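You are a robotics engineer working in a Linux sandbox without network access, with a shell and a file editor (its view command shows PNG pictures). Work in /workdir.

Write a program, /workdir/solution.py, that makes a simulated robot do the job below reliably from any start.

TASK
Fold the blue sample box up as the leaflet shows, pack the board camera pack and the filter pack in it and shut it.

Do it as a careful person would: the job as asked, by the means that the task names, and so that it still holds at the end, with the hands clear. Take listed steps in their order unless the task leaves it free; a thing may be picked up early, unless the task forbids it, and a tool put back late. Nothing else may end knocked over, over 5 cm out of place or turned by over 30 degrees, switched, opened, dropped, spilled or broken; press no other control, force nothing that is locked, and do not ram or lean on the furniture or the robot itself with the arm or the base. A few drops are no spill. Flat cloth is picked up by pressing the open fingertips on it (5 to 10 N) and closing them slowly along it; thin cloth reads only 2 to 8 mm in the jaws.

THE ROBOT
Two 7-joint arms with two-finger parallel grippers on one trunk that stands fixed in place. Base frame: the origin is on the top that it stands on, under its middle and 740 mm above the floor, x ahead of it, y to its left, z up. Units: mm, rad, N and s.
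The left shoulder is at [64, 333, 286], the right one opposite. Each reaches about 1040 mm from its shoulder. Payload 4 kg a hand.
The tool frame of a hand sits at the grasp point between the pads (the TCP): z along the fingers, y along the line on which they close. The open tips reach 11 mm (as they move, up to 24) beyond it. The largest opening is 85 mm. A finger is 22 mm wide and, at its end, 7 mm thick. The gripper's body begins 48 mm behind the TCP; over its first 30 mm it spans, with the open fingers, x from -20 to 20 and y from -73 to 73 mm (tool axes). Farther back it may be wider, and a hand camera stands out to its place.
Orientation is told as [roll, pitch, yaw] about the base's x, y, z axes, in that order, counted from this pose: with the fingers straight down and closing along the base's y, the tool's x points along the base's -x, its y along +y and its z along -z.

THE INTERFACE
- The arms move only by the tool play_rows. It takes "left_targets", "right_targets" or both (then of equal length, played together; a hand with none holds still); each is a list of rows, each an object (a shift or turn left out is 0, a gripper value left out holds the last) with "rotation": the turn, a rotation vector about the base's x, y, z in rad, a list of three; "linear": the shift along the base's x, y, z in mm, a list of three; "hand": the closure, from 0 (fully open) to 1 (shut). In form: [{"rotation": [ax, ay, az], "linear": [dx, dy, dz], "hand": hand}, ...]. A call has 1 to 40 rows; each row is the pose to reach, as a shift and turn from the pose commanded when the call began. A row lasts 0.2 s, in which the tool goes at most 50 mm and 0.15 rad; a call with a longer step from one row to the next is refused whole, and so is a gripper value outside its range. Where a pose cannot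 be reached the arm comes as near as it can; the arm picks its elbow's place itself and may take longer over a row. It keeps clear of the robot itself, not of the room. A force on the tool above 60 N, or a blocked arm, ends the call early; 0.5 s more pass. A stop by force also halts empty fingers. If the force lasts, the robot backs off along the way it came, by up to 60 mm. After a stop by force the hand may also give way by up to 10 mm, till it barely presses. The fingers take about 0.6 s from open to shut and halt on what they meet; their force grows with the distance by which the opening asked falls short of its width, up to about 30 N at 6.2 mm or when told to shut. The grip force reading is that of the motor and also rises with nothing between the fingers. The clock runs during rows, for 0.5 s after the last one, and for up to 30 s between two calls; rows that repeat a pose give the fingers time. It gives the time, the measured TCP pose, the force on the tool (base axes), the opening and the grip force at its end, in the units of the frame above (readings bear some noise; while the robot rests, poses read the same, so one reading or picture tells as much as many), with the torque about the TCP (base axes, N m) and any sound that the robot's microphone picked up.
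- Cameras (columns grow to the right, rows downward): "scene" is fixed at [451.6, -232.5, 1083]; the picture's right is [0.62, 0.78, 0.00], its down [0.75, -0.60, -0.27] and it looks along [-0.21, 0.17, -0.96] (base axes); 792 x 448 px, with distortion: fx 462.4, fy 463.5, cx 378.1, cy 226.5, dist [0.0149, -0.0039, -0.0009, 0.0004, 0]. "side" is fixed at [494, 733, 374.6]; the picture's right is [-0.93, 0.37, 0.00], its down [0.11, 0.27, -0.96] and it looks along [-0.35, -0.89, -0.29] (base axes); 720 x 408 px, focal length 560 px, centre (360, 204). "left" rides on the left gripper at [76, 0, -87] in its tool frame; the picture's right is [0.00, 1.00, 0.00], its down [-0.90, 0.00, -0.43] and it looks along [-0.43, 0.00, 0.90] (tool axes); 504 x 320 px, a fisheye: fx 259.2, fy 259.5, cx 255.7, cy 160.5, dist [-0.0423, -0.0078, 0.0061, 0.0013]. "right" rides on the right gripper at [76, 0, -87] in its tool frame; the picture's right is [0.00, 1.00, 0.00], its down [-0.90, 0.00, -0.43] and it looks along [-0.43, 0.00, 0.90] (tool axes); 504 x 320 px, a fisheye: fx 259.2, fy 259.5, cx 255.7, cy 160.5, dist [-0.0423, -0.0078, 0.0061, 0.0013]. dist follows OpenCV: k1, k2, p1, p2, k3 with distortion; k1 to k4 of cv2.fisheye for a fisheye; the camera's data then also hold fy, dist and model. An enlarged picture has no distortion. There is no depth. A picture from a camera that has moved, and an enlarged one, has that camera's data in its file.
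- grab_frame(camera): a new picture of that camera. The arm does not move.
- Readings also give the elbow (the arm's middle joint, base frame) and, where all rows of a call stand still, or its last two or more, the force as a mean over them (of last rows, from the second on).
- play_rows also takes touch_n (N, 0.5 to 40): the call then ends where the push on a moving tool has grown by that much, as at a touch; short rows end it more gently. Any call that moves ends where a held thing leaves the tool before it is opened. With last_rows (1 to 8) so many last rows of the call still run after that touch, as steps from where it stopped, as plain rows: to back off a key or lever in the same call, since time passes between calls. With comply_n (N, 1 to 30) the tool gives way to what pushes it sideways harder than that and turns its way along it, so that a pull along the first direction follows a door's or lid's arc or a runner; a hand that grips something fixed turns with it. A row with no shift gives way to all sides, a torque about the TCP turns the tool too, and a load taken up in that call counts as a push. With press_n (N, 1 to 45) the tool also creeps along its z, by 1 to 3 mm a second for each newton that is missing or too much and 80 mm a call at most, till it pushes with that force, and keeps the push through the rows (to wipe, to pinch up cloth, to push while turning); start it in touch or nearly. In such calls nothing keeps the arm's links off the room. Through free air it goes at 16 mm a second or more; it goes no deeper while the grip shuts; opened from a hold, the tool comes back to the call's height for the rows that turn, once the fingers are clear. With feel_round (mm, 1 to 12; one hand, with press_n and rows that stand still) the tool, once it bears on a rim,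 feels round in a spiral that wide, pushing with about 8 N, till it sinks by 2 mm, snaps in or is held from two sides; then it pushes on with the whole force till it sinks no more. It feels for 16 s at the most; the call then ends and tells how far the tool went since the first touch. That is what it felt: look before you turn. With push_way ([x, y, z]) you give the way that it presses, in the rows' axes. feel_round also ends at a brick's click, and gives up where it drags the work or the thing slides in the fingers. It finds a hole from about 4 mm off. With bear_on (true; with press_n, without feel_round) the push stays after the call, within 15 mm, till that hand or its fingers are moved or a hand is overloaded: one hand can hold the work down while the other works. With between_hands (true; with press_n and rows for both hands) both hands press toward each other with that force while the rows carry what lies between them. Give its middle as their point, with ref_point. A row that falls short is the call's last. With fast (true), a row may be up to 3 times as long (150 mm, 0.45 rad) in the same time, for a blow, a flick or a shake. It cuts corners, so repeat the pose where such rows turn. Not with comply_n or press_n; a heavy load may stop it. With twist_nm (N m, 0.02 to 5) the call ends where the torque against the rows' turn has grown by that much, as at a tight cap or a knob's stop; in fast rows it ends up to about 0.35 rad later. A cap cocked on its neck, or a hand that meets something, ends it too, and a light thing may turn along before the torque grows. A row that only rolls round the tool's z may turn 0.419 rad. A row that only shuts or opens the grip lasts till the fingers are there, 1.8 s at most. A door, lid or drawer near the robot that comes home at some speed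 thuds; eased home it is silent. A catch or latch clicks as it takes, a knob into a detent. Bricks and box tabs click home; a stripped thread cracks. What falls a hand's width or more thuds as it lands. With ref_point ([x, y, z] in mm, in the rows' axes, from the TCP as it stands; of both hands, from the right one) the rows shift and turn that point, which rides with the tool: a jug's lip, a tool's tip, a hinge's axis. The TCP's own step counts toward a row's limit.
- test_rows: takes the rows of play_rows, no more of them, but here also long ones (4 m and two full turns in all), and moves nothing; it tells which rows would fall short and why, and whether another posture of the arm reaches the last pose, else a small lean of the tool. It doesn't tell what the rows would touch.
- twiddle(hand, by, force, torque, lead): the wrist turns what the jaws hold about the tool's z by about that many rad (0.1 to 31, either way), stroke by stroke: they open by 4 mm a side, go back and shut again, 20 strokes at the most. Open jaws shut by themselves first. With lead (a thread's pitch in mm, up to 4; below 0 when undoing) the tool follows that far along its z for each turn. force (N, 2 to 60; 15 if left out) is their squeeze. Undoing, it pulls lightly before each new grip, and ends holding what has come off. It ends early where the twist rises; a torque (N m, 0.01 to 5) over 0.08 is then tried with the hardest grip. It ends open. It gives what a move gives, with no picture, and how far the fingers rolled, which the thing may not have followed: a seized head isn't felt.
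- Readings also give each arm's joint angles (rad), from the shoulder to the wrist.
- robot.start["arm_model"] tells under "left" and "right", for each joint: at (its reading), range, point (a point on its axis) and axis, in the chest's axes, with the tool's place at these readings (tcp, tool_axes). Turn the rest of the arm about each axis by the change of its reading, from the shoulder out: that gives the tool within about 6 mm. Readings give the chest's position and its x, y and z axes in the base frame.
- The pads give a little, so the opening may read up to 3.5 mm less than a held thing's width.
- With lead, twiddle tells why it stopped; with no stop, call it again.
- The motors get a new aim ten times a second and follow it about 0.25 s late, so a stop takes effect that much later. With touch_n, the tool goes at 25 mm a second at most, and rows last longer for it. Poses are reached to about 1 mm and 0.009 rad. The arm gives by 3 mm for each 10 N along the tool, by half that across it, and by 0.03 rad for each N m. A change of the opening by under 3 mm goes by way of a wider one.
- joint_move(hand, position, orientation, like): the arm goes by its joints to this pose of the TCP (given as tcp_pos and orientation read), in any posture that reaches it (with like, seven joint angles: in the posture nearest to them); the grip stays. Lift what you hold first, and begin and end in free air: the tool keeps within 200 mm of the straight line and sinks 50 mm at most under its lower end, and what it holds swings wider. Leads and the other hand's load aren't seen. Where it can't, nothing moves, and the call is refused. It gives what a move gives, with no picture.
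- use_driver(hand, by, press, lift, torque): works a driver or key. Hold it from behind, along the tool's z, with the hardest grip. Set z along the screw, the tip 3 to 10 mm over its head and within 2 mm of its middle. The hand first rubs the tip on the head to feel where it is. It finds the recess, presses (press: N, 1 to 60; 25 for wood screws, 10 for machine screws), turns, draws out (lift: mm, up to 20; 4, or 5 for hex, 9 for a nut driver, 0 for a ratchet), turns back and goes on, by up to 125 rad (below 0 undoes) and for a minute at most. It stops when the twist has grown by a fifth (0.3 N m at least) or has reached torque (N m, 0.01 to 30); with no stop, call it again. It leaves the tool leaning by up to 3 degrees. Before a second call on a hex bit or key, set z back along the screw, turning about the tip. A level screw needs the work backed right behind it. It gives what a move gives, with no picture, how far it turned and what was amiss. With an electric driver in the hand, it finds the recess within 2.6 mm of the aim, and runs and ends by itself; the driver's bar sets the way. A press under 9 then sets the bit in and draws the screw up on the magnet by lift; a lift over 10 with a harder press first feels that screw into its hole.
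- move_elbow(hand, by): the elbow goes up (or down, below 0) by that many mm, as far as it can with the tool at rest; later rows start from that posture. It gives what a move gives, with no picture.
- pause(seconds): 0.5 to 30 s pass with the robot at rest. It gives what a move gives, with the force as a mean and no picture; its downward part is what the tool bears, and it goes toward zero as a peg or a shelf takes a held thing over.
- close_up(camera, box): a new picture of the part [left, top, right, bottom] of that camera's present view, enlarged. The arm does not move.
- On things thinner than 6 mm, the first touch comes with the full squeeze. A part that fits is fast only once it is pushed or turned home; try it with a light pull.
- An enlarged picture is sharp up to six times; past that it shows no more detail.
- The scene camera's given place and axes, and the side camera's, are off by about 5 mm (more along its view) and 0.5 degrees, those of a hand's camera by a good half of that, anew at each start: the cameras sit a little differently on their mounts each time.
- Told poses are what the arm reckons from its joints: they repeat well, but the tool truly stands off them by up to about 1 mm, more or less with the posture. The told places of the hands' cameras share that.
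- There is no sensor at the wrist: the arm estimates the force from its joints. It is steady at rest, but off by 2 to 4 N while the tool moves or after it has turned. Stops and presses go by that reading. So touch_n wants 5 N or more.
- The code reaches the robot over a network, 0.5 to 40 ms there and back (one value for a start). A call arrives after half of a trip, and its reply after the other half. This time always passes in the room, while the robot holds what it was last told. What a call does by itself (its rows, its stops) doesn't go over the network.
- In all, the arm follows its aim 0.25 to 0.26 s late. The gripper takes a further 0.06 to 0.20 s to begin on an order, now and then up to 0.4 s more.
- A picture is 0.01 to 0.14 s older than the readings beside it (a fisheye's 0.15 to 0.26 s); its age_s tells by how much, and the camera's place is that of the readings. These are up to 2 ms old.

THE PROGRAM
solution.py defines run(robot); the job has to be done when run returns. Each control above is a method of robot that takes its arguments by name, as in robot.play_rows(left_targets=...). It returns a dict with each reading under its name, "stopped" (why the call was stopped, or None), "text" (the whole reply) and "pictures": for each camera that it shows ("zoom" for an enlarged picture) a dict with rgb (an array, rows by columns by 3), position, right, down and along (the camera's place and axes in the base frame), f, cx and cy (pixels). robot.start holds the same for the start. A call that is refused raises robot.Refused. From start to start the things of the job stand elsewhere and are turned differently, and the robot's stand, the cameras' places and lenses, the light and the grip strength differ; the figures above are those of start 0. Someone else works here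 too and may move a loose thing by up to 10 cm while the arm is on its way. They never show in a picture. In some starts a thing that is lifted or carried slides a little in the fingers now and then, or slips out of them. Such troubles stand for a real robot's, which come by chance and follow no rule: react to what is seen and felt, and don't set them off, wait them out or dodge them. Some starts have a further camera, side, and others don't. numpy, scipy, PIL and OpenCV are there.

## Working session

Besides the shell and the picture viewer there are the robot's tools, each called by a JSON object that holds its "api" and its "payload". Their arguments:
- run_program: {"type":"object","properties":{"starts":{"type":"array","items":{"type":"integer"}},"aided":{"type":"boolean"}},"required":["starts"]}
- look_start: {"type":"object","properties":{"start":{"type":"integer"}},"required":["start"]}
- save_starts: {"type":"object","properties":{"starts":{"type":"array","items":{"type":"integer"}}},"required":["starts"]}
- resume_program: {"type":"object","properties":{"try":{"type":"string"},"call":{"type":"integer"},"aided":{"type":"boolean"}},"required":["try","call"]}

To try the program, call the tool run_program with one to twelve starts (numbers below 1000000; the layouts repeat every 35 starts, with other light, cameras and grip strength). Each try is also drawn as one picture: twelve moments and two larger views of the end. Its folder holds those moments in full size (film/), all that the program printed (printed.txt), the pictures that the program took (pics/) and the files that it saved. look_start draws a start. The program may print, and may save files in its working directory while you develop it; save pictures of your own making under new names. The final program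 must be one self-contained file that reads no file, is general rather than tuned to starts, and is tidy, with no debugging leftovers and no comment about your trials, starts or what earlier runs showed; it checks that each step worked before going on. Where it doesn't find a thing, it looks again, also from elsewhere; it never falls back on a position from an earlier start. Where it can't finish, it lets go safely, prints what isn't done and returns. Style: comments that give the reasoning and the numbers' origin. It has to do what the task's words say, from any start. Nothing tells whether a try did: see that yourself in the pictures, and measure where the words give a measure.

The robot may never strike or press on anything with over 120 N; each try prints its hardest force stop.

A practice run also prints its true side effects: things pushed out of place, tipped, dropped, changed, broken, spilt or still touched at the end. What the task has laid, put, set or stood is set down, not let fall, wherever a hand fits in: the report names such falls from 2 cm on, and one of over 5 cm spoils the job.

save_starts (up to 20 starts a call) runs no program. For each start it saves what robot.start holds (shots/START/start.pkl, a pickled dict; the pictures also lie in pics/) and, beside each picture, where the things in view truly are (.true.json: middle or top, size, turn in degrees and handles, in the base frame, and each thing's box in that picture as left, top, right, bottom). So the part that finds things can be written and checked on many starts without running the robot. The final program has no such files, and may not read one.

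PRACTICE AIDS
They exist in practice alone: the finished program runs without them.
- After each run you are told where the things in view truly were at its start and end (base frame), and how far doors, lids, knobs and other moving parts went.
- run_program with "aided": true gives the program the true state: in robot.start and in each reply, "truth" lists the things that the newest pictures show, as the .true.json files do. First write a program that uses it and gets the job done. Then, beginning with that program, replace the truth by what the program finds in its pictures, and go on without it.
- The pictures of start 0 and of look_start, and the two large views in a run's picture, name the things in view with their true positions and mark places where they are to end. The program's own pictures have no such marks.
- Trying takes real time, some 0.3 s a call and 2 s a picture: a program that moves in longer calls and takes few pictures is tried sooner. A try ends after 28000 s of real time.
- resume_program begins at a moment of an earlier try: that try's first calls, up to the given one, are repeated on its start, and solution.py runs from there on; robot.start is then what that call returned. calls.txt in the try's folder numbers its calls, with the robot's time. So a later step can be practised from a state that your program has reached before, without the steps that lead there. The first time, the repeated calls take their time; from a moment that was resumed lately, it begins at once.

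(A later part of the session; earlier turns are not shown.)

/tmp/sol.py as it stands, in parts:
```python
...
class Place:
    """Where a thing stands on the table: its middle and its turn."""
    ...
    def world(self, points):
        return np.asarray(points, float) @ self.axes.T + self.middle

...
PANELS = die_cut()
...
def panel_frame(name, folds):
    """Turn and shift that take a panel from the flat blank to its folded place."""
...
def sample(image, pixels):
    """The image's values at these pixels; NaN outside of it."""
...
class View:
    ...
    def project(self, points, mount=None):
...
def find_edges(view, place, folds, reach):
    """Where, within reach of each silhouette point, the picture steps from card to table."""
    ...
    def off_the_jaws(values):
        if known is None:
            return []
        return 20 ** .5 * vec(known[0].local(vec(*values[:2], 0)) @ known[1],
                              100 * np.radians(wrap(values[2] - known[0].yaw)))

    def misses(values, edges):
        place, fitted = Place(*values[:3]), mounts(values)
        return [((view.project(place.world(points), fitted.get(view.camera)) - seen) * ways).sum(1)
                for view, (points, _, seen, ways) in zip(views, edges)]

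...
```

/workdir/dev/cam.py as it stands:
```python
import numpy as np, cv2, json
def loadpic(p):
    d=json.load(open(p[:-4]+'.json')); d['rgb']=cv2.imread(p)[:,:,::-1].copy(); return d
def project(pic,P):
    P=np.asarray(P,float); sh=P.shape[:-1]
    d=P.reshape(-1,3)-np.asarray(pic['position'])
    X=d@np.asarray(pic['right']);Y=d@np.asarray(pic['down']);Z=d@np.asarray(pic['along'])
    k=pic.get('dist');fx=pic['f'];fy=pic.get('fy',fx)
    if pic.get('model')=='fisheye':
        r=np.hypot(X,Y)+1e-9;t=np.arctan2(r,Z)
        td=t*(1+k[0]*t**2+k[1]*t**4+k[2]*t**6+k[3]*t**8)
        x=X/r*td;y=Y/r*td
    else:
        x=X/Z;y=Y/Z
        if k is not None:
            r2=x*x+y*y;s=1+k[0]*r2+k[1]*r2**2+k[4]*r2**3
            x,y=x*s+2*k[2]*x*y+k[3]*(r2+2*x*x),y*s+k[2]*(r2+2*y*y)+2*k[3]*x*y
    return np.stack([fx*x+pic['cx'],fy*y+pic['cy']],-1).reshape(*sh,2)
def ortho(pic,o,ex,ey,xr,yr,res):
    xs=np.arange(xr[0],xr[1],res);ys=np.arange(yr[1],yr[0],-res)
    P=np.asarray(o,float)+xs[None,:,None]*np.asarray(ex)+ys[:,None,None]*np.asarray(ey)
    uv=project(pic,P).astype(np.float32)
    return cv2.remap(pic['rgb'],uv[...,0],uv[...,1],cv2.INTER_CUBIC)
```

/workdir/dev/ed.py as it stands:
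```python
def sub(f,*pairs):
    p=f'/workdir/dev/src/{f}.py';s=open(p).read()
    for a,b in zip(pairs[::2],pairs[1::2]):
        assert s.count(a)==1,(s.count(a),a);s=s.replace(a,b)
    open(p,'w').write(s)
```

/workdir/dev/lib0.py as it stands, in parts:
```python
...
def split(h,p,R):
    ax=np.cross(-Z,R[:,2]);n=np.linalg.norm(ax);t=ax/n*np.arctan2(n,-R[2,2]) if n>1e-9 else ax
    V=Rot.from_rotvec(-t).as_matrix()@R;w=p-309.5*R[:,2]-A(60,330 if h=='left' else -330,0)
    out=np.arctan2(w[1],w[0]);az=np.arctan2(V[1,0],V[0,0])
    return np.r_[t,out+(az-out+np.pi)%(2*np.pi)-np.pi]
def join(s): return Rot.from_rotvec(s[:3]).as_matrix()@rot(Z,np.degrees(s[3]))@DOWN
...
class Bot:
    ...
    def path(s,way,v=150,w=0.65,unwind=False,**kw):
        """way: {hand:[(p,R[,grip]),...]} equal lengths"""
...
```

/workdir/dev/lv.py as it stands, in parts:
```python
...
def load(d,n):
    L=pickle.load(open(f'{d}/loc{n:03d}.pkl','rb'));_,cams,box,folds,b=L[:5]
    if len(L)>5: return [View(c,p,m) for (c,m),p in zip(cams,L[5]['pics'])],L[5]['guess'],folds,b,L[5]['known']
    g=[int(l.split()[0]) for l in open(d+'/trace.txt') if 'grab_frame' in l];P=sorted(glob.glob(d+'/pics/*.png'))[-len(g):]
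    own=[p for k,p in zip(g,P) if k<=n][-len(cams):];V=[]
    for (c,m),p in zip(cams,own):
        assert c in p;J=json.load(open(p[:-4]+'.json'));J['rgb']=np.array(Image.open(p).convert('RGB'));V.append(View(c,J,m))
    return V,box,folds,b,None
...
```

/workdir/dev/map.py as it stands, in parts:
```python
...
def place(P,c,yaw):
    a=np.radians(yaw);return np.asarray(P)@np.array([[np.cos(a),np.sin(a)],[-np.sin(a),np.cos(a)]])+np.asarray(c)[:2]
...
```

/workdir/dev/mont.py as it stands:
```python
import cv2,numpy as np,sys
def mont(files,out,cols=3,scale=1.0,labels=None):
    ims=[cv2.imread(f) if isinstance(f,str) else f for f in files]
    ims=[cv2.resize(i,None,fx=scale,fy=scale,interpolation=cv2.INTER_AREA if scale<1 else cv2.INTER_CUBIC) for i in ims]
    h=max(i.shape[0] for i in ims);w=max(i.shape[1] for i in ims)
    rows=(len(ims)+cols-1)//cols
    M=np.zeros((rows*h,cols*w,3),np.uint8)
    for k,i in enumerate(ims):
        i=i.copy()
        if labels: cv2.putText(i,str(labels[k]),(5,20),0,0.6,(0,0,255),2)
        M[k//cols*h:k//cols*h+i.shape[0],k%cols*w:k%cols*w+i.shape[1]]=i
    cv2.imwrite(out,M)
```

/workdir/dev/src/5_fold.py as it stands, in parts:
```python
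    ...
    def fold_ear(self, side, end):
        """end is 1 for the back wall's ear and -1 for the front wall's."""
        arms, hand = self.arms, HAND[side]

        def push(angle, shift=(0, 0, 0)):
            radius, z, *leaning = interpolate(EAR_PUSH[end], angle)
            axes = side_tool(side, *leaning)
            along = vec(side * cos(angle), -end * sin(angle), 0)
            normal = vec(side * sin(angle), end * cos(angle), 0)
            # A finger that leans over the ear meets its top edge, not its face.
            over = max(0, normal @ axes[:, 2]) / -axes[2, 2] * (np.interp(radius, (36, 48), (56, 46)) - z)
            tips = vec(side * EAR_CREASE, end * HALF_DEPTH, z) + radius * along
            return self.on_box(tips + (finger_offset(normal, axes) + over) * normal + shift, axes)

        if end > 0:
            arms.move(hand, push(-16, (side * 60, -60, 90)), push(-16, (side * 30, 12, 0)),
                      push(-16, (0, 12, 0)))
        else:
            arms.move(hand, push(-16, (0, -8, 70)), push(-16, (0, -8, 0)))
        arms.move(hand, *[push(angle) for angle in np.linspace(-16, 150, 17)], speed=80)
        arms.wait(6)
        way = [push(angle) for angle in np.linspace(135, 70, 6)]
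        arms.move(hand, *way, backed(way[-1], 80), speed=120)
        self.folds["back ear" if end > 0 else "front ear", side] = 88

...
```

```bash
cd /workdir/dev; cat lv.py z.py; ls ../runs/040_start32/pics | grep png | tr '\n' ' '; cat ../runs/040_start32/printed.txt | grep -v '^ *$' | grep -v 'out of reach row 1' | cut -c1-200
```

```text
# lv.py run [n,n..] : redo the locates of a run and draw them
import sys,glob,pickle,json,os
src=''.join(open(f).read() for f in sorted(glob.glob('/workdir/dev/src/*.py')));exec(src)
from PIL import Image
np.set_printoptions(precision=1,suppress=True,linewidth=200)
def load(d,n):
    L=pickle.load(open(f'{d}/loc{n:03d}.pkl','rb'));_,cams,box,folds,b=L[:5]
    if len(L)>5: return [View(c,p,m) for (c,m),p in zip(cams,L[5]['pics'])],L[5]['guess'],folds,b,L[5]['known']
    g=[int(l.split()[0]) for l in open(d+'/trace.txt') if 'grab_frame' in l];P=sorted(glob.glob(d+'/pics/*.png'))[-len(g):]
    own=[p for k,p in zip(g,P) if k<=n][-len(cams):];V=[]
    for (c,m),p in zip(cams,own):
        assert c in p;J=json.load(open(p[:-4]+'.json'));J['rgb']=np.array(Image.open(p).convert('RGB'));V.append(View(c,J,m))
    return V,box,folds,b,None
def draw(v,place,folds,k=3):
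    im=cv2.resize(np.uint8(np.clip(v.rgb*1.3,0,255)),None,fx=k,fy=k,interpolation=cv2.INTER_CUBIC)
    p,n=silhouette(v,place,folds);px=v.project(place.world(p))
    for q in px: cv2.circle(im,tuple(np.int32((q+.5)*k)),1,(255,0,0),-1)
    for q in find_edges(v,place,folds,4)[2]: cv2.circle(im,tuple(np.int32((q+.5)*k)),1,(0,255,0),-1)
    c=np.int32(np.clip(v.project(place.world(vec(0,20,30))),(110,80),(np.array(v.rgb.shape[1::-1])-(110,80)))*k)
    return im[c[1]-80*k:c[1]+80*k,c[0]-110*k:c[0]+110*k]
if __name__=='__main__':
    d=glob.glob(f'/workdir/runs/{sys.argv[1]}*')[0];ims=[]
    N=eval(sys.argv[2]) if len(sys.argv)>2 else sorted(int(f[-7:-4]) for f in glob.glob(d+'/loc*.pkl'))
    for n in N:
        V,box,folds,b,known=load(d,n);T=Place(*b['centre'][:2],b['yaw'])
        g=search_box(V,folds,Place(*box),15,0 if known else 5);pl,f,_=fit_box(V,folds,g,known and (Place(*known[0]),known[1]))
        print(n,[v.camera for v in V],'guess',g.numbers()-T.numbers(),'err',pl.numbers()-T.numbers(),round(f))
        ims+=[draw(v,T,folds) for v in V]
    ims=ims[:9]
    while len(ims)%3: ims.append(ims[0]*0)
    Image.fromarray(np.vstack([np.hstack(ims[i:i+3]) for i in range(0,len(ims),3)])).save('/workdir/dev/a.png')
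import sys,glob,os
from mont import *
d=sorted(glob.glob('/workdir/runs/*'),key=lambda p:int(os.path.basename(p).split('_')[0]))[-1]
pat=sys.argv[1] if len(sys.argv)>1 else 'zoom'
f=sorted(glob.glob(d+f'/pics/*{pat}*.png'))
if len(sys.argv)>4: f=eval('f'+sys.argv[4])
mont(f,'/workdir/dev/a.png',int(sys.argv[2]) if len(sys.argv)>2 else 3,float(sys.argv[3]) if len(sys.argv)>3 else .8,[os.path.basename(x)[:-4] for x in f]);print(d,len(f))
065_right.png 114_right.png 116_right.png 117_scene.png 150_right.png 174_left.png 192_left.png 216_right.png 242_left.png 243_right.png 247_right.png 262_scene.png 263_left.png 264_right.png 266_left.png 276_left.png 282_left.png 297_left.png 299_left.png 310_left.png 315_left.png 334_right.png 363_right.png 377_left.png 378_right.png 380_scene.png [50] == front_wall_up real0 t=106 box(218 -14 2)104,0 
[68] == crease_back real47 t=139 box(217 -14 2)104,0 F=90
[88] == walls_up real127 t=178 box(229 1 2)90,0 F=89 B=58
  [90] locate False (230.0 0.0 90.0) err(1.0 -1.0 0.0) f0
  [94] locate True (228.7 1.8 90.0) err(-0.3 0.8 0.0) f33
[112] == left_ears real244 t=238 box(227 1 2)91,0 rfe=-7 lfe=-7 rbe=-18 lbe=-18 L=1
   [114] >> left hand out of reach, approached as far as the arm can: row 1
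  [121] locate True (250.1 -0.5 89.9) err(0.1 0.5 -0.1) f14
[133] == right_ears real359 t=295 box(250 0 2)90,0 F=90 B=88 rfe=-7 lfe=88 rbe=-18 lbe=84 L=1 lw=1
   [137] >> left hand out of reach, approached as far as the arm can: row 1
   [138] >> right hand out of reach, approached as far as the arm can: row 1
   [141] >> left hand out of reach, approached as far as the arm can: row 1
  [142] locate True (249.7 0.2 89.9) err(-0.3 1.2 -0.1) f17
[154] == right_side real453 t=350 box(250 -1 2)90,0 F=90 B=88 rfe=87 lfe=88 lbe=83 L=1 rw=1 lw=1
   [156] >> left hand out of reach, approached as far as the arm can: row 1
  [157] locate True (250.2 0.0 89.9) err(0.2 1.0 -0.1) f18
   [159] >> left hand out of reach, approached as far as the arm can: row 1
   [171] >> heard: click, click
  seat_side 63.1
[177] == left_side real542 t=393 box(250 0 2)90,0 F=90 B=84 rfe=90 lfe=88 rbe=90 lbe=83 ro=90 rt=82 ri=98 rw=1 lw=1
  [179] locate True (249.5 2.1 89.9) err(-0.5 2.1 -0.1) f37
   [181] >> right hand out of reach, approached as far as the arm can: row 1
   [193] >> heard: click, click
  seat_side 64.1
[201] == pack_box real612 t=434 box(249 2 2)90,0 rfe=90 lfe=90 rbe=89 lbe=89 ro=90 rt=80 ri=99 lo=90 lt=82 li=98 rw=1 lw=1
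  [204] locate True (249.6 2.0 89.4) err(0.6 -0.0 -0.6) f45
   [206] >> left hand out of reach, approached as far as the arm can: row 1
  [208] spot board  True (242 -372 179) ('(243 -372 10)', 180.0)
Trying again: the board camera pack met the box
   [220] >> right hand out of reach, approached as far as the arm can: row 1
   [221] >> left hand out of reach, approached as far as the arm can: row 1
  [224] spot board  True (243 -185 -177) ('(244 -187 10)', -176.0)
  [226] spot board  True (244 -188 -177) ('(244 -187 10)', -176.0)
Trying again: the left hand did not get hold of the board camera pack
   [233] >> left hand out of reach, approached as far as the arm can: row 1
  [235] spot board  True (175 -183 -176) ('(176 -183 10)', -176.0)
Trying again: the board camera pack has been moved
   [239] >> left hand out of reach, approached as far as the arm can: row 1
  [241] spot board  True (175 -183 -177) ('(176 -183 10)', -176.0)
  [255] locate True (248.7 2.7 88.4) err(-1.3 -1.3 -1.6) f15
  [257] spot filter True (244 372 180) ('(245 372 9)', 180.0)
  [267] locate True (249.3 -2.4 88.1) err(-0.7 -2.4 -0.9) f16
[267] == wings real746 t=553 box(250 0 2)89,0 F=90 B=84 rfe=90 rbe=89 ro=90 rt=80 ri=99 lt=82 rw=1
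  [272] locate True (267.2 -40.8 90.0) err(-0.8 -1.8 -0.0) f31
  [290] locate True (263.4 40.0 90.0) err(-1.6 -0.0 -0.0) f33
[300] == tuck real876 t=632 box(265 40 2)90,0 F=90 B=87 rfe=90 rbe=90 ro=90 rt=80 ri=100 lo=90 lt=81 L=-1 rw=95 lw=95
[309] == shut real910 t=649 box(267 40 2)90,0 F=90 B=87 rfe=90 rbe=90 ro=90 rt=80 ri=100 li=98 L=-1 rw=95 lw=95 T=35
   [316] >> right hand out of reach, approached as far as the arm can: row 1
  [317] locate True (267.9 38.9 90.2) err(-0.1 -0.1 0.2) f26
  shut_lid 76.0
   [326] >> stopped in row 2 (left hand): the held thing left the tool; the commanded pose is now the measured one
   [329] >> right hand out of reach, approached as far as the arm can: row 1
  [331] locate True (269.7 37.3 90.4) err(-0.3 -0.7 -0.6) f39
[333] END real992 t=692 L(360 420 245) F(-2 -0 0) o85 R(360 -420 245) F(-2 -1 -0) o85 box(270 38 2)91,0 rfe=90 lfe=90 rbe=90 ro=90 rt=80 ri=100 lo=90 lt=81 L=46 rw=95 lw=95 T=53
```

```bash
cd /workdir/dev; cat mock.py
```

```text
import glob,sys,pickle,traceback,collections
for f in sorted(glob.glob('src/*.py')):
    if f.endswith('5_fold.py'): continue
src=''.join(open(f).read() for f in sorted(glob.glob('src/*.py')));open('/tmp/sol.py','w').write(src);exec(compile(src,'/tmp/sol.py','exec'))
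from map import truth
from ik import Arm
np.set_printoptions(precision=0,suppress=True,linewidth=200)
class Mock:
    class Refused(Exception): pass
    def __init__(s,n):
        s.start=pickle.load(open(f'/workdir/shots/{n}/start.pkl','rb'));s.P={h:(np.array(s.start[h+'_tcp_pos']),Arms.LEVEL.copy()) for h in SHOULDER};s.t=0;s.n=0;s.worst={};s.o={'left':85,'right':85};s.hh={};s.A={h:Arm(s.start['arm_model'][h]) for h in SHOULDER};s.q={h:np.array(s.start[h+'_joint angles']) for h in SHOULDER};s.ev=[]
    def rep(s,text='',stopped=None):
        s.n+=1;o={'text':text,'stopped':stopped,'time_s':s.t}
        for h,(p,R) in s.P.items(): o[h+'_tcp_pos']=p;o[h+'_orientation']=Rotation.from_matrix(R@Arms.LEVEL).as_euler('xyz');o[h+'_opening']=85;o[h+'_joint angles']=s.q[h];o[h+'_ft_force']=[0,0,0]
        return o
    def pause(s,seconds): s.t+=seconds;return s.rep()
    def joint_move(s,hand,position,orientation,like): s.P[hand]=(np.array(position),Rotation.from_euler('xyz',orientation).as_matrix()@Arms.LEVEL);s.q[hand]=s.A[hand].elbow_up(s.A[hand].solve(np.array(like),*s.P[hand]));s.t+=7;s.ev.append(f'JM{hand[0]}@{s.stage}');return s.rep()
    def move_elbow(s,hand,by): s.q[hand]=s.A[hand].elbow_up(s.q[hand]);s.t+=2;s.ev.append('e');return s.rep()
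    def play_rows(s,**k):
        st=[x for x in traceback.extract_stack() if x.filename=='/tmp/sol.py' and x.name not in('play','move','move_both','shift','touch','set_jaws','grasp','press','pin','let_go','rise','grasp_wall','ease','hover','rest')];w=st[-1].name if st else '?'
        rows={h:k[h+'_targets'] for h in SHOULDER if h+'_targets' in k};P0=dict(s.P);N=len(next(iter(rows.values())));assert N<=40
        early='touch_n' in k and not(w in('pick',) or (w=='lay_in'))
        for i in range(N):
            for h in rows:
                r=rows[h][i];f=.5 if early else 1;new=(P0[h][0]+f*np.array(r['linear']),Rotation.from_rotvec(r['rotation']).as_matrix()@P0[h][1])
                assert np.linalg.norm(new[0]-s.P[h][0])<=50 and np.linalg.norm(rotvec(new[1]@s.P[h][1].T))<=.15,(w,h)
                s.P[h]=new;p,R=new;wr=p-WRIST*R[:,2];B=p+HAND_BALLS[:,:3]@R.T
                g={"wd":np.linalg.norm(wr-SHOULDER[h])-250,'leaf':((334-B[:,0])*cos(36)+B[:,2]*sin(36)-HAND_BALLS[:,3])[2:].min(),'spin':175-abs(wrap(np.degrees(tilt_and_spin(h,p,R)[3])-heading(wr-SHOULDER[h])))}
                q0=s.q[h];s.q[h],err=s.A[h].step(q0,p,R);Q=np.degrees(s.q[h]);g['ikerr']=10-4*err;g['q7']=175-abs(Q[6]);g['q135']=175-abs(Q[[0,2,4]]).max();g['q6']=117-abs(Q[5])
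                if s.n>2: g['q2']=Q[1]+5
                for nm,(foot,head,rad) in zip(('mast','mast','base','base'),POSTS):
                    sh=np.clip((B-foot)@(head-foot)/np.sum((head-foot)**2),0,1);g[nm]=min(g.get(nm,999),(np.linalg.norm(B-foot-sh[:,None]*(head-foot),axis=1)-HAND_BALLS[:,3]).min()-rad)
                Bs=[p+HAND_BALLS[:,:3]@R.T for p,R in s.P.values()];g['HH']=(np.linalg.norm(Bs[0][:,None]-Bs[1][None],axis=2)-HAND_BALLS[:,3][:,None]-HAND_BALLS[:,3]).min()
                for a,v in g.items():
                    if v<8 and v<s.worst.get((w,h[0],a),99): s.worst[w,h[0],a]=v
        s.t+=.2*N+.5
        return s.rep('stopped in row 1: as much as was asked\nheard: click, click','touch') if early else s.rep()
def grasp(self,hand,least,most,what): self.set_jaws(hand,0);self.holds[hand]=least
Arms.grasp=grasp;Job.look=lambda s,*c:[];rng=np.random.default_rng(0)
def go(n,full,noise=0):
    T=truth(n);m=Mock(n);j=Job(m);b=T['blue sample box'];log=[];where={}
    off=lambda:rng.normal(0,noise,3)*vec(1,1,.2)
    for p in j.packs: where[p.name]=Place(*(vec(*T[p.name]['centre'][:2],T[p.name]['yaw'])))
    def survey():
        j.box=Place(*(vec(*b['centre'][:2],b['yaw'])+off()));j.leaflet_ahead=j.box.yaw<0
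        for p in j.packs: p.place=where[p.name]
    def loc(*a,**k):
        if not j.folds and noise: j.box=Place(*(j.box.numbers()+off()*.15))
        return True
    j.survey=survey;j.locate=loc;j.spot=lambda *a:True
    for nm in('drag','push','pick'):
        def w(*a,old=getattr(j,nm),nm=nm):
            r=old(*a);log.append(f'{nm}{j.box.numbers()}' if nm!='pick' else f'pick({a[0][0]},{a[1].name[0]},q{a[2]},{a[3]},{a[1].place.middle[:2]})');return r
        setattr(j,nm,w)
    try:
        for st in j.steps():
            if full or st.__name__ in('get_ready','square_up','front_wall_up','pack_box'):
                if st.__name__=='pack_box' and not full: j.box=WORK_PLACE;j.arms.holds={};j.arms.pressing=set();[j.arms.reset_posture(h,waiting_pose(h,320,150)) for h in SHOULDER]
                m.stage=st.__name__;st()
    except Trouble as e: log.append('TROUBLE '+str(e))
    W={k:round(v) for k,v in m.worst.items() if (k[2]!='leaf' or j.leaflet_ahead) and (full or v<0)}
    print(n,f'n{m.n} t{m.t:.0f}',' '.join(log),' '.join(m.ev),' '.join(f'{a}/{h}/{k}={v}' for (a,h,k),v in W.items()))
if __name__=='__main__':
    for n in eval(sys.argv[1]): go(n,sys.argv[2]=='full',float(sys.argv[3]) if len(sys.argv)>3 else 0)
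```

```bash
cd /workdir/dev; python3 - <<'EOF'
from mont import *
d='/workdir/runs/040_start32/pics/'
f=[d+x+'.png' for x in '150_right 174_left 192_left 216_right 242_left 315_left 334_right 363_right 378_right'.split()]
mont(f,'a.png',3,1.0,[x[-13:-4] for x in f])
EOF
```

```text
(no output)
```

View /workdir/dev/a.png

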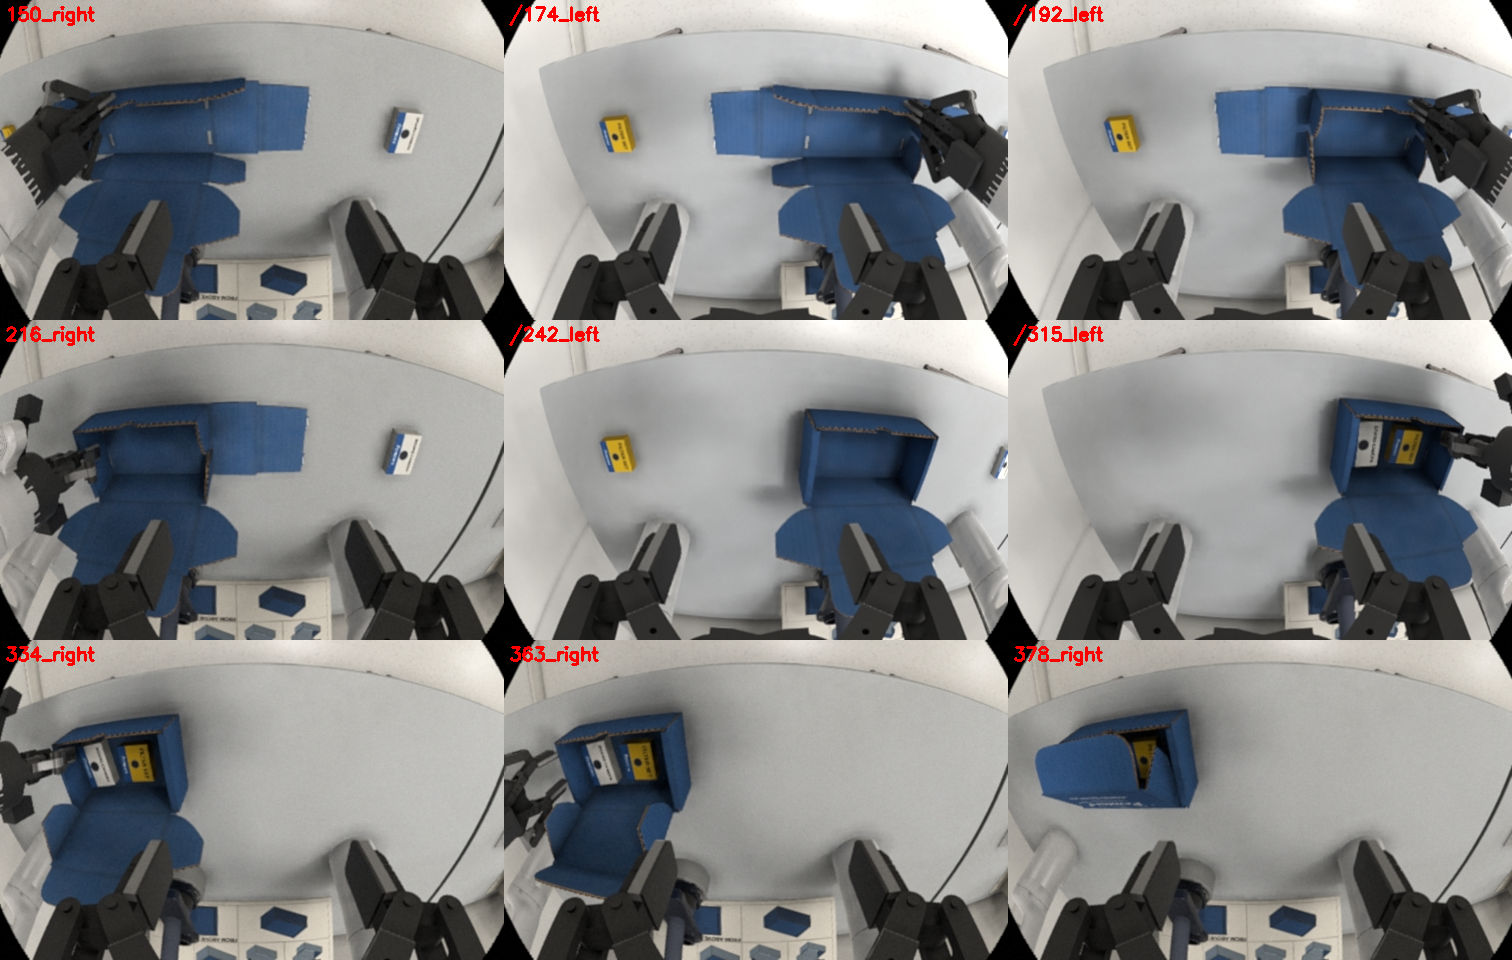

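```bash
cd /workdir/dev; cat > fa.py <<'EOF'
from lv import *
def hangs_on(each,name): return each is not None and (each==name or hangs_on(PANELS[each].parent,name))
CUT={}
for nm,p in PANELS.items():
    others=np.vstack([q.points for n2,q in PANELS.items() if n2!=nm])
    CUT[nm]=np.linalg.norm(p.points[:,None]-others[None],axis=2).min(1)>2.5
def scores(view,place,folds,name,angles):
    E=cv2.GaussianBlur(cv2.morphologyEx(view.card,cv2.MORPH_GRADIENT,np.ones((3,3))),(0,0),1)
    out=[]
    for a in angles:
        tr={**folds,name:a};P=[]
        for e,p in PANELS.items():
            if hangs_on(e,name):
                t,s=panel_frame(e,tr);P.append(p.points[CUT[e]]@t.T+s)
        out.append(np.nan_to_num(sample(E,view.project(place.world(np.vstack(P))))).mean())
    return np.array(out)
d=glob.glob('/workdir/runs/040*')[0]
A=np.arange(-20,121,4)
for n in (90,121,142,157,179,204,272,290,317,331):
    V,box,folds,b,_=load(d,n);tr=[l for l in open(d+'/trace.txt') if l.split()[0]==str(n)][0];print(n,tr[tr.index('box'):].strip())
    for v in V:
        o=[]
        for name in ('front','back',('front ear',1),('back ear',1),('front ear',-1),('back ear',-1),('outer',1),('outer',-1),('wing',1),('wing',-1),'tuck','lid'):
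            s=scores(v,Place(*box),folds,name,A);k=s.argmax();s2=s[abs(A-A[k])>25].max()
            o.append(f"{name if isinstance(name,str) else name[0][0]+name[0][-3]+str(name[1])}={A[k]}({s[k]*100:.0f}/{s2*100:.0f})")
        print('   ',v.camera,' '.join(o))
EOF
python3 fa.py
```

```text
90 box(229 1 2)90,0 F=89 B=58
    right front=88(44/6) back=56(41/12) fe1=0(26/18) be1=-4(60/31) fe-1=-4(45/16) be-1=8(55/45) ot1=112(10/7) ot-1=0(39/18) wi1=-8(64/46) wi-1=-20(60/49) tuck=-4(24/22) lid=-4(39/19)
121 box(250 -1 2)90,0 F=90 B=85 rfe=-7 lfe=-7 rbe=-18 L=1
    right front=88(46/7) back=84(31/14) fe1=-4(55/13) be1=-20(32/28) fe-1=-4(54/16) be-1=-16(52/20) ot1=84(14/9) ot-1=0(45/19) wi1=-4(66/20) wi-1=-4(58/20) tuck=4(20/14) lid=0(39/15)
142 box(250 -1 2)90,0 F=90 B=86 rfe=-7 lfe=88 lbe=84 L=1 lw=1
    left front=88(41/10) back=88(37/13) fe1=-4(55/15) be1=-16(53/21) fe-1=8(35/18) be-1=88(48/24) ot1=0(50/20) ot-1=0(15/11) wi1=4(50/23) wi-1=0(65/19) tuck=8(22/19) lid=4(39/13)
157 box(250 -1 2)90,0 F=90 B=88 rfe=87 lfe=88 rbe=83 lbe=83 L=1 lw=1
    left front=88(35/18) back=88(42/12) fe1=96(47/10) be1=92(43/6) fe-1=8(36/21) be-1=88(52/24) ot1=0(51/16) ot-1=0(15/11) wi1=12(45/25) wi-1=4(64/18) tuck=40(23/18) lid=4(44/13)
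179 box(250 0 2)90,0 F=90 B=84 rfe=90 lfe=88 rbe=90 lbe=83 ro=90 rt=82 ri=98 rw=1
    right front=88(48/18) back=84(41/13) fe1=68(33/19) be1=92(33/12) fe-1=92(53/11) be-1=88(53/6) ot1=96(21/16) ot-1=0(50/18) wi1=-4(61/25) wi-1=-4(62/23) tuck=-4(17/17) lid=-4(37/12)
204 box:1478/measure:840/look:821 t=436 L(320 149 245) F(-1 -0 -1) o85 R(320 -150 245) F(-2 -1 0) o85 box(249 2 2)90,0 rfe=90 lfe=90 ro=90 rt=80 ri=99 lo=90 lt=82 li=98 rw=1 lw=1
    left front=88(35/7) back=84(32/14) fe1=80(20/9) be1=68(22/5) fe-1=68(37/16) be-1=72(39/13) ot1=88(29/19) ot-1=96(16/12) wi1=-4(60/16) wi-1=-4(67/24) tuck=-4(18/13) lid=0(40/11)
    right front=88(35/6) back=84(30/13) fe1=64(37/19) be1=68(38/15) fe-1=80(17/7) be-1=72(27/4) ot1=96(20/15) ot-1=88(27/19) wi1=-4(67/23) wi-1=-4(56/19) tuck=0(20/16) lid=0(38/12)
272 box(268 -39 2)90,0 F=90 B=84 rfe=90 lfe=90 lbe=90 rt=80 ri=99 lo=90 lt=82 li=98
    left front=88(40/14) back=84(33/10) fe1=104(35/14) be1=56(25/18) fe-1=84(32/13) be-1=72(39/14) ot1=88(28/20) ot-1=96(20/17) wi1=-4(52/18) wi-1=-4(68/26) tuck=-8(18/14) lid=-4(36/12)
290 box(265 40 2)90,0 F=90 B=87 rfe=90 lfe=90 rbe=90 ro=90 rt=80 ri=100 lt=81 li=98 L=-1 rw=95
    right front=88(28/17) back=88(18/11) fe1=76(34/16) be1=72(30/18) fe-1=116(27/12) be-1=60(29/20) ot1=120(30/25) ot-1=88(24/20) wi1=96(52/13) wi-1=4(51/23) tuck=4(21/11) lid=0(30/11)
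317 box(268 39 2)90,0 F=90 B=87 rfe=90 rbe=90 ro=90 rt=80 ri=100 lt=81 L=-1 rw=95 lw=95 T=35
    right front=88(32/13) back=84(22/9) fe1=64(35/18) be1=68(31/19) fe-1=116(27/13) be-1=60(28/21) ot1=104(33/24) ot-1=88(24/20) wi1=96(54/15) wi-1=100(28/24) tuck=36(40/16) lid=0(26/16)
331 box(270 38 2)91,0 rfe=90 lfe=90 rbe=90 ro=90 rt=80 ri=100 lo=90 lt=81 L=46 rw=95 lw=95 T=53
    left front=88(34/7) back=104(29/23) fe1=100(34/11) be1=104(37/18) fe-1=16(43/5) be-1=8(27/10) ot1=84(25/16) ot-1=100(18/15) wi1=108(33/20) wi-1=-16(34/3) tuck=104(47/12) lid=108(27/24)
    right front=88(27/7) back=104(25/14) fe1=12(43/2) be1=0(35/14) fe-1=120(26/11) be-1=56(22/9) ot1=60(22/18) ot-1=92(24/21) wi1=-20(16/7) wi-1=120(21/18) tuck=100(50/12) lid=104(22/16)
```

```bash
cd /workdir/dev; grep -n "def shut" -A48 ../runs/031*/solution.py | tail -60; grep -v '^ *$' ../runs/031*/printed.txt | cut -c1-220 | tail -32; cat /tmp/t.py 2>/dev/null
```

```text
224:def shut(b,h='right',x=-35):
225-    def P(eps,T,lean,w,d=None):
226-        p,R=astride(eps,T,lean,w,depth=d);return WT(b,p+x*X,R,w,G(w))
227-    p,R=astride(90,55,0,85,depth=22);p=p+A(x,30,0)
228-    b.mv(h,WT(b,p+A(0,0,75),R,85,0),WT(b,p,R,85));b.say('astride',[h])
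229-    b.mv(h,*[P(e,55,np.interp(e,(44,88),(-10,0)),85,np.interp(e,(44,90),(9,22))) for e in np.linspace(88,44,6)],v=60);b.look('scene');b.look('side');b.say('eps48',[h])
230-    b.mv(h,*[P(44,55,-10,w,9) for w in np.linspace(80,34,10)],v=40);b.look('scene');b.say('narrow',[h])
231-    b.mv(h,*[P(e,T,l,34) for e,T,l in np.linspace((44,62,-9),(42,118,16),8)],v=40);b.look('scene');b.look('side');b.say('T118',[h])
232-    b.mv(h,*[P(e,T,l,34) for e,T,l in np.linspace((38,118,20),(23,112,30),4)],v=40);b.look('scene');b.look('side');b.say('entered',[h])
233-    def Pa(eps,lean,w):
234-        R=rot(X,lean)@tool(180);return WT(b,lidpt(eps,90,28,0,90)[0]+x*X+rot(X,lean)@A(0,-w/2,0),R,w,G(w))
235-    b.mv(h,Pa(22,15,38),Pa(20,0,44),Pa(14,0,44),Pa(8,0,44),Pa(3,0,44),v=40);b.look('scene');b.say('eps3',[h])
236-    b.by(h,[0,0,-12],touch_n=8,v=15);b.wait(3);b.look('scene');b.say('pressed',[h]);print(b.Q.T@(b.pose(h)[0]+tiplen(44)*b.pose(h)[1][:,2]-b.c))
237-    b.by(h,[0,0,60]);b.look('scene');b.say('off',[h])
238-def run(robot):
239-    b=Bot(robot);W=b.W;b.c=A(275,40,0);h='right'
240-    def P(eps,t,r=24,g=None): Rt=rot(X,t+90-eps);return b.W(lidpt(eps,0,0,0)[2]-50*X+Rt@A(0,0,r),Rt@tool(180),g)
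241-    b.mv(h,*[P(94,t) for t in range(90,59,-10)]);b.grip(h,G(25));b.mv(h,P(94,60,90));b.look('scene');b.say('tuck free',[h])
242-    b.mv(h,W([-60,0,270],tool(180)))
243-    let_go(b,'left',60);b.mv('left',W([135,-60,130],tool(-45,10,-10),1));pin(b,1,25)
244-    shut(b)
245-    b.by('left',[0,30,80]);b.sync('left');b.mv('left',W([250,-30,250],tool(0)));b.mv('right',W([-250,-30,250],tool(180)));b.wait(20);b.look('scene');b.say('end',[]);b.zoom('side',[275,40,30],100)
246-    print(' '*3000)
[4] tuck free t=670 R e(-0.5 -0.2 -0.4) F(1.3 0.1 -1.1) o25 box(275 40 2)90,0 F=90 B=86 lfe=90 rbe=90 ro=90 rt=82 ri=98 li=98 rw=91 lw=92 T=57
[11] pin t=682 L e(0.0 0.0 0.0) F(-3.1 1.2 25.3) o0 box(275 40 2)90,0 F=90 B=86 rbe=90 ro=90 rt=81 ri=98 lt=81 li=98 rw=91 lw=92 T=57
[12] astride t=684 R e(-1.0 0.3 -0.9) F(1.4 -0.5 -0.6) o85 box(275 40 2)90,0 F=90 B=86 rbe=90 lbe=89 ro=90 rt=81 ri=98 lt=81 rw=91 lw=92 T=57
[15] eps48 t=687 R e(-0.9 0.3 0.1) F(-0.3 1.8 1.0) o85 box(280 37 2)93,0 F=90 lfe=90 rbe=90 ro=90 rt=81 ri=98 lo=90 lt=81 li=98 L=40 rw=91 lw=92 T=57
[17] narrow t=690 R e(1.0 0.5 1.6) F(4.6 -0.3 2.1) o32 box(282 36 2)94,0 F=90 lfe=90 rbe=90 ro=90 rt=81 ri=98 lo=90 lt=81 li=98 L=40 rw=91 lw=92 T=77
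   >> stopped in row 4 (right hand): the held thing left the tool; the commanded pose is now the measured one
[20] T118 t=691 R e(0.0 0.0 0.0) F(2.7 1.1 2.3) o35 box(282 36 2)94,0 F=90 lfe=90 rbe=90 ro=90 rt=81 ri=98 lo=90 lt=81 li=98 L=39 rw=91 lw=92 T=82
[23] entered t=693 R e(-0.2 0.8 1.6) F(4.1 1.7 3.4) o36 box(281 37 2)93,0 F=90 lfe=90 rbe=90 ro=90 rt=81 ri=98 lo=90 lt=81 li=98 L=60 rw=91 lw=92 T=122
[25] eps3 t=696 R e(-1.1 -0.2 0.3) F(1.8 1.1 1.3) o44 box(281 37 2)93,0 F=89 lfe=90 rbe=90 ro=90 rt=81 ri=98 lo=90 lt=81 li=98 L=84 rw=91 lw=92 T=95
[28] pressed t=701 R e(0.0 0.0 0.1) F(-0.9 -0.6 2.1) o44 box(281 37 2)93,0 F=89 lfe=90 rbe=90 ro=90 rt=81 ri=98 lo=90 lt=81 li=98 L=91 rw=91 lw=92 T=88
[-35.6 -43.8  60.8]
[30] off t=702 R e(-1.1 0.0 -0.6) F(-0.8 -0.4 -0.5) o44 box(281 37 2)93,0 F=89 lfe=90 rbe=90 ro=90 rt=81 ri=98 lo=90 lt=81 li=98 L=91 rw=91 lw=92 T=88
[35] end t=728 box(281 37 2)93,0 F=89 lfe=90 rbe=90 lbe=90 ro=90 rt=81 ri=98 lo=90 lt=81 li=98 L=91 rw=91 lw=92
import sys;sys.path.insert(0,'/workdir/dev')
from lv import *
d=glob.glob('/workdir/runs/040*')[0]
for n in (255,267,272,290,317):
    V,box,folds,b,_=load(d,n);T=Place(*b['centre'][:2],b['yaw'])
    for p in the_packs():
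        pl,m=find_pack(V[0],p,3+p.height,(T.middle[0]-50,T.middle[0]+50),(T.middle[1]-80,T.middle[1]+80));print(n,p.name[:6],T.local(pl.middle),round(pl.yaw),round(m,2))
V,box,folds,b,_=load(d,90);T=Place(*b['centre'][:2],b['yaw']);v=V[0]
p,n=silhouette(v,T,folds);print(folds,len(p),p[p[:,0]<-200][:8]);e=find_edges(v,T,folds,4);print(e[0][e[0][:,0]<-200])
pp=v.project(T.world(vec(-214,0,3)));print(pp);x,y=np.int32(pp);print(v.card[y,x-5:x+6],v.bright[y,x-5:x+6])
```

```bash
cd /workdir/dev; python3 /tmp/t.py 2>&1 | tail -32
```

```text
255 board  [44.3  4.6  0. ] -177 0.95
Traceback (most recent call last):
  File "/tmp/t.py", line 7, in <module>
    pl,m=find_pack(V[0],p,3+p.height,(T.middle[0]-50,T.middle[0]+50),(T.middle[1]-80,T.middle[1]+80));print(n,p.name[:6],T.local(pl.middle),round(pl.yaw),round(m,2))
                                                                                                                                 ^^^^^^^^^
AttributeError: 'NoneType' object has no attribute 'middle'
```

```bash
cd /workdir/dev; sed -i 's/for n in (255,267,272,290,317)/for n in ()/' /tmp/t.py; python3 /tmp/t.py 2>&1 | tail -32; python3 lv.py 040 "[90,121,142]"
```

```text
 [-214.3   46.6    3. ]
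 [-214.3   43.1    3. ]
 [-214.3   39.7    3. ]
 [-215.9   37.     3. ]
 [-217.5   34.     3. ]
 [-217.5   30.     3. ]
 [-217.5   26.     3. ]
 [-217.5   22.     3. ]
 [-215.9   19.     3. ]
 [-214.3   16.     3. ]
 [-214.3   12.     3. ]
 [-214.3    8.     3. ]
 [-214.3    4.     3. ]
 [-214.3    0.     3. ]
 [-214.3   -4.     3. ]
 [-214.3   -8.     3. ]
 [-214.3  -12.     3. ]
 [-214.3  -16.     3. ]
 [-215.9  -19.     3. ]
 [-217.5  -22.     3. ]
 [-217.5  -26.     3. ]
 [-217.5  -30.     3. ]
 [-217.5  -34.     3. ]
 [-215.9  -37.     3. ]
 [-214.3  -39.7    3. ]
 [-214.3  -43.1    3. ]
 [-212.4  -48.4    3. ]
 [-208.5  -48.6    3. ]
 [-204.6  -48.8    3. ]
 [-200.7  -48.9    3. ]]
[301.6 133.8]
[1.  1.  1.  1.  1.  0.8 0.4 0.  0.  0.  0. ] [ 99.2 100.5 103.  103.7 103.8 106.1 117.4 139.4 160.8 169.9 171.6]
90 ['right'] guess [ 1. -1.  0.] err [ 0.2  4.1 -0.1] 0
121 ['right'] guess [ 0.1  0.5 -0.1] err [ 0.2  0.5 -0.1] 14
142 ['left'] guess [-0.3  1.2 -0.1] err [-0.4  1.2 -0.1] 17
```

View /workdir/dev/a.png

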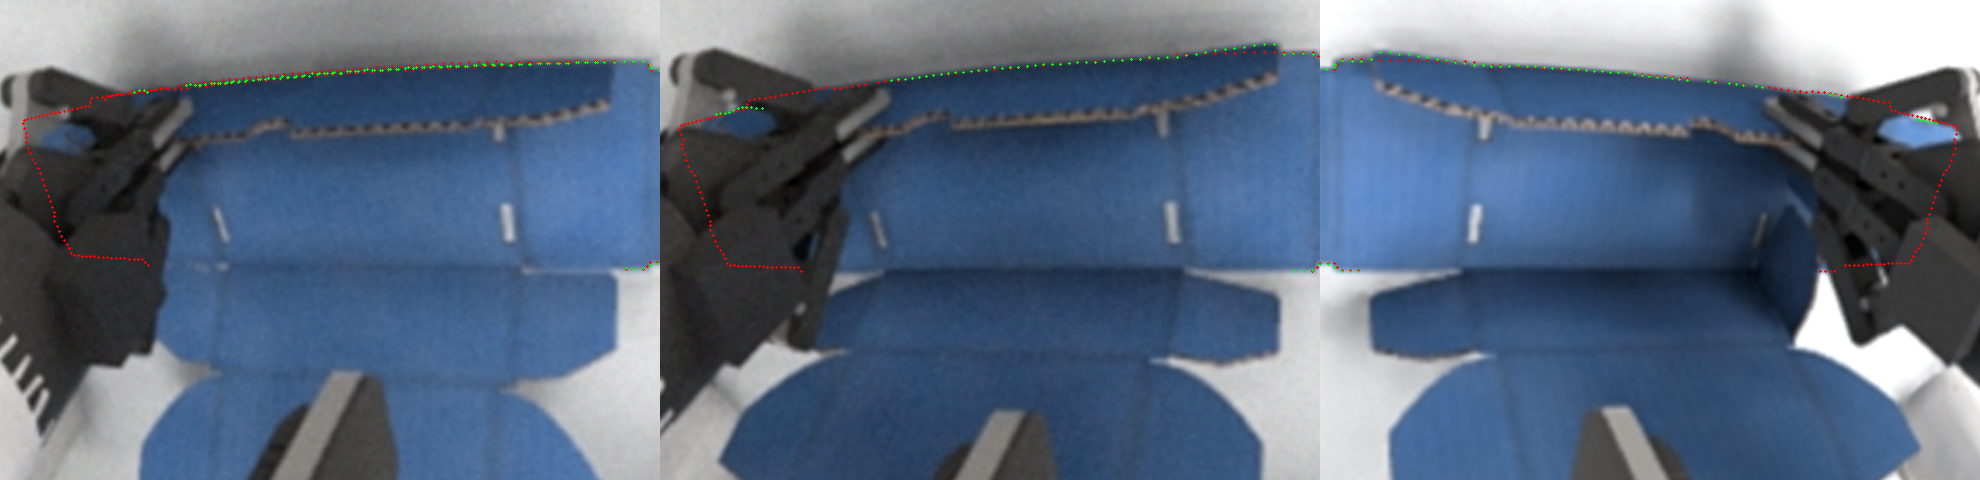

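```bash
cd /workdir/dev; cat > /tmp/t.py <<'EOF'
import sys;sys.path.insert(0,'/workdir/dev')
from lv import *
d=glob.glob('/workdir/runs/040*')[0]
V,box,folds,b,_=load(d,90);T=Place(*b['centre'][:2],b['yaw']);v=V[0]
for pl in (T,Place(230,0,90)):
  for reach in (12,6,3):
    p,n,seen,ways=find_edges(v,pl,folds,reach);m=((v.project(pl.world(p))-seen)*ways).sum(1);k=abs(n[:,0])>.7
    print(reach,len(p),p[k,0],m[k])
EOF
python3 /tmp/t.py
```

```text
12 183 [ 217.5 -149.5 -214.3 -214.3 -214.3 -217.5 -217.5 -217.5 -217.5 -214.3 -214.3 -214.3 -214.3 -214.3 -214.3 -214.3 -214.3 -214.3 -217.5 -217.5 -217.5 -217.5 -214.3 -214.3] [ 4.4 -0.7 -0.7 -0.8 -1.   0.9  1.   0.5  0.6 -0.9 -0.8 -0.7 -0.6 -0.6 -0.9 -0.7 -0.6 -1.1  0.2  0.7  0.9  0.9 -1.2 -0.7]
6 178 [-149.5 -214.3 -214.3 -214.3 -217.5 -217.5 -217.5 -217.5 -214.3 -214.3 -214.3 -214.3 -214.3 -214.3 -214.3 -214.3 -214.3 -217.5 -217.5 -217.5 -217.5 -214.3 -214.3] [-0.7 -0.7 -0.8 -1.   0.9  1.   0.5  0.6 -0.9 -0.8 -0.7 -0.6 -0.6 -0.9 -0.7 -0.6 -1.1  0.2  0.7  0.9  0.9 -1.2 -0.7]
3 174 [-149.5 -214.3 -214.3 -214.3 -217.5 -217.5 -217.5 -217.5 -214.3 -214.3 -214.3 -214.3 -214.3 -214.3 -214.3 -214.3 -214.3 -217.5 -217.5 -217.5 -217.5 -214.3 -214.3] [-0.7 -0.7 -0.8 -1.   0.9  1.   0.5  0.6 -0.9 -0.8 -0.7 -0.6 -0.6 -0.9 -0.7 -0.6 -1.1  0.2  0.7  0.9  0.9 -1.2 -0.7]
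12 181 [ 217.5 -214.3 -214.3 -214.3 -217.5 -217.5 -217.5 -217.5 -214.3 -214.3 -214.3 -214.3 -214.3 -214.3 -214.3 -214.3 -214.3 -217.5 -217.5 -217.5 -217.5 -214.3 -214.3] [ 3.9 -0.  -0.3 -0.5  1.6  1.5  1.1  1.4 -0.2 -0.1 -0.   0.1 -0.2 -0.1  0.   0.  -0.6  1.   1.4  1.7  1.5 -0.1  0. ]
6 171 [-214.3 -214.3 -214.3 -217.5 -217.5 -217.5 -217.5 -214.3 -214.3 -214.3 -214.3 -214.3 -214.3 -214.3 -214.3 -214.3 -217.5 -217.5 -217.5 -217.5 -214.3 -214.3] [-0.  -0.3 -0.5  1.6  1.5  1.1  1.4 -0.2 -0.1 -0.   0.1 -0.2 -0.1  0.   0.  -0.6  1.   1.4  1.7  1.5 -0.1  0. ]
3 169 [-214.3 -214.3 -214.3 -217.5 -217.5 -217.5 -217.5 -214.3 -214.3 -214.3 -214.3 -214.3 -214.3 -214.3 -214.3 -214.3 -217.5 -217.5 -217.5 -217.5 -214.3 -214.3] [-0.  -0.3 -0.5  1.6  1.5  1.1  1.4 -0.2 -0.1 -0.   0.1 -0.2 -0.1  0.   0.  -0.6  1.   1.4  1.7  1.5 -0.1  0. ]
```

```bash
cd /workdir/dev; cat > /tmp/e.py <<'EOF'
from ed import sub
sub('2_see','''        start = values[:3].copy()
        values = least_squares(
            lambda v: np.concatenate(misses(v, edges) + [off_the_jaws(v), v[3:], (v[:3] - start) / 30]),
            values, loss="cauchy", f_scale=tolerance).x
''','''        start = values[:3].copy()
        for _ in range(3):              # points that miss by more than the tolerance lose weight
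            weights = 1 / np.hypot(1, misses(values, edges) / tolerance)
            values = least_squares(
                lambda v: np.r_[weights * misses(v, edges), off_the_jaws(v), v[3:], (v[:3] - start) / 30],
                values, method="lm").x
''','''        return [((view.project(place.world(points), fitted.get(view.camera)) - seen) * ways).sum(1)
                for view, (points, _, seen, ways) in zip(views, edges)]
''','''        return np.concatenate([
            ((view.project(place.world(points), fitted.get(view.camera)) - seen) * ways).sum(1)
            for view, (points, _, seen, ways) in zip(views, edges)])
''','''    held = np.zeros((3, 3)) if known is None else 20 * np.diag([*abs(known[1][:2]), 1])
    for (points, normals, _, _), miss in zip(edges, misses(values, edges)):
        rows = np.c_[normals[:, :2], np.cross(points, normals)[:, 2] / 100][abs(miss) < 1]
        held += rows.T @ rows
''','''    points, normals = (np.vstack([edge[k] for edge in edges]) for k in (0, 1))
    rows = np.c_[normals[:, :2], np.cross(points, normals)[:, 2] / 100][abs(misses(values, edges)) < 1.2]
    held = rows.T @ rows + (0 if known is None else 20 * np.diag([*abs(known[1][:2]), 1]))
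''')
EOF
PYTHONPATH=. python3 /tmp/e.py; time python3 lv.py 040; cat tv.py
```

```text
90 ['right'] guess [ 1. -1.  0.] err [ 0.1  2.6 -0.1] 4
94 ['right', 'right', 'scene'] guess [-0.3  0.8  0. ] err [-0.4  0.8  0. ] 48
121 ['right'] guess [ 0.1  0.5 -0.1] err [ 0.2  0.4 -0.1] 16
142 ['left'] guess [-0.3  1.2 -0.1] err [-0.4  1.2 -0.1] 20
157 ['left'] guess [ 0.2  1.  -0.1] err [ 0.3  1.  -0.1] 20
179 ['right'] guess [-0.5  2.1 -0.1] err [-0.8  2.   0.1] 25
204 ['left', 'right'] guess [ 0.6 -0.  -0.6] err [ 0.4  0.1 -0.7] 48
255 ['left'] guess [-1.3 -1.3 -1.6] err [-1.2 -0.7 -1.6] 17
267 ['left'] guess [-0.7 -2.4 -0.9] err [-0.5 -1.5 -1.3] 19
272 ['left'] guess [-0.8 -1.8 -0. ] err [-0.6 -1.2 -0.5] 20
290 ['right'] guess [-1.6 -0.  -0. ] err [-1.  -0.4  0. ] 31
317 ['right'] guess [-0.1 -0.1  0.2] err [-0.5  0.7  0.3] 29
331 ['left', 'right'] guess [-0.3 -0.7 -0.6] err [-0.3 -0.7 -0.7] 39
import sys,time
for f in('1_geo','2_see'): exec(open(f'src/{f}.py').read())
from cam import loadpic
from map import truth
np.set_printoptions(precision=1,suppress=True)
for n in range(0,35):
    T=truth(n);V=[View(c,loadpic(f'/workdir/shots/{n}/pics/000_{c}.png'),np.zeros(6)) for c in('scene','left','right')]
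    t=time.time();p=search_box(V[:1],{},Place(170,0,0),250,180);t1=time.time()-t
    q,f,_=fit_box(V[:1],{},p);b=T['blue sample box'];tr=vec(*b['centre'][:2],b['yaw'])
    s=f'{n} {p.numbers()-tr} {q.numbers()-tr} f{f:.0f} t{t1:.1f},{time.time()-t-t1:.1f}'
    t=time.time()
    for pk in the_packs():
        tt=T[pk.name]
        for v in V:
            pl,m=find_pack(v,pk,pk.height,(-120,450),(-750,750))
            e=np.linalg.norm(pl.middle[:2]-tt['centre'][:2]) if pl else 999
            s+=f' {m:.2f}'+(f'[{e:.0f},{wrap(pl.yaw-tt["yaw"]):.0f}]' if e<25 else 'x')
        s+=' |'
    print(s,f'{time.time()-t:.1f}')
real	0m3.254s
user	0m3.288s
sys	0m0.165s
```

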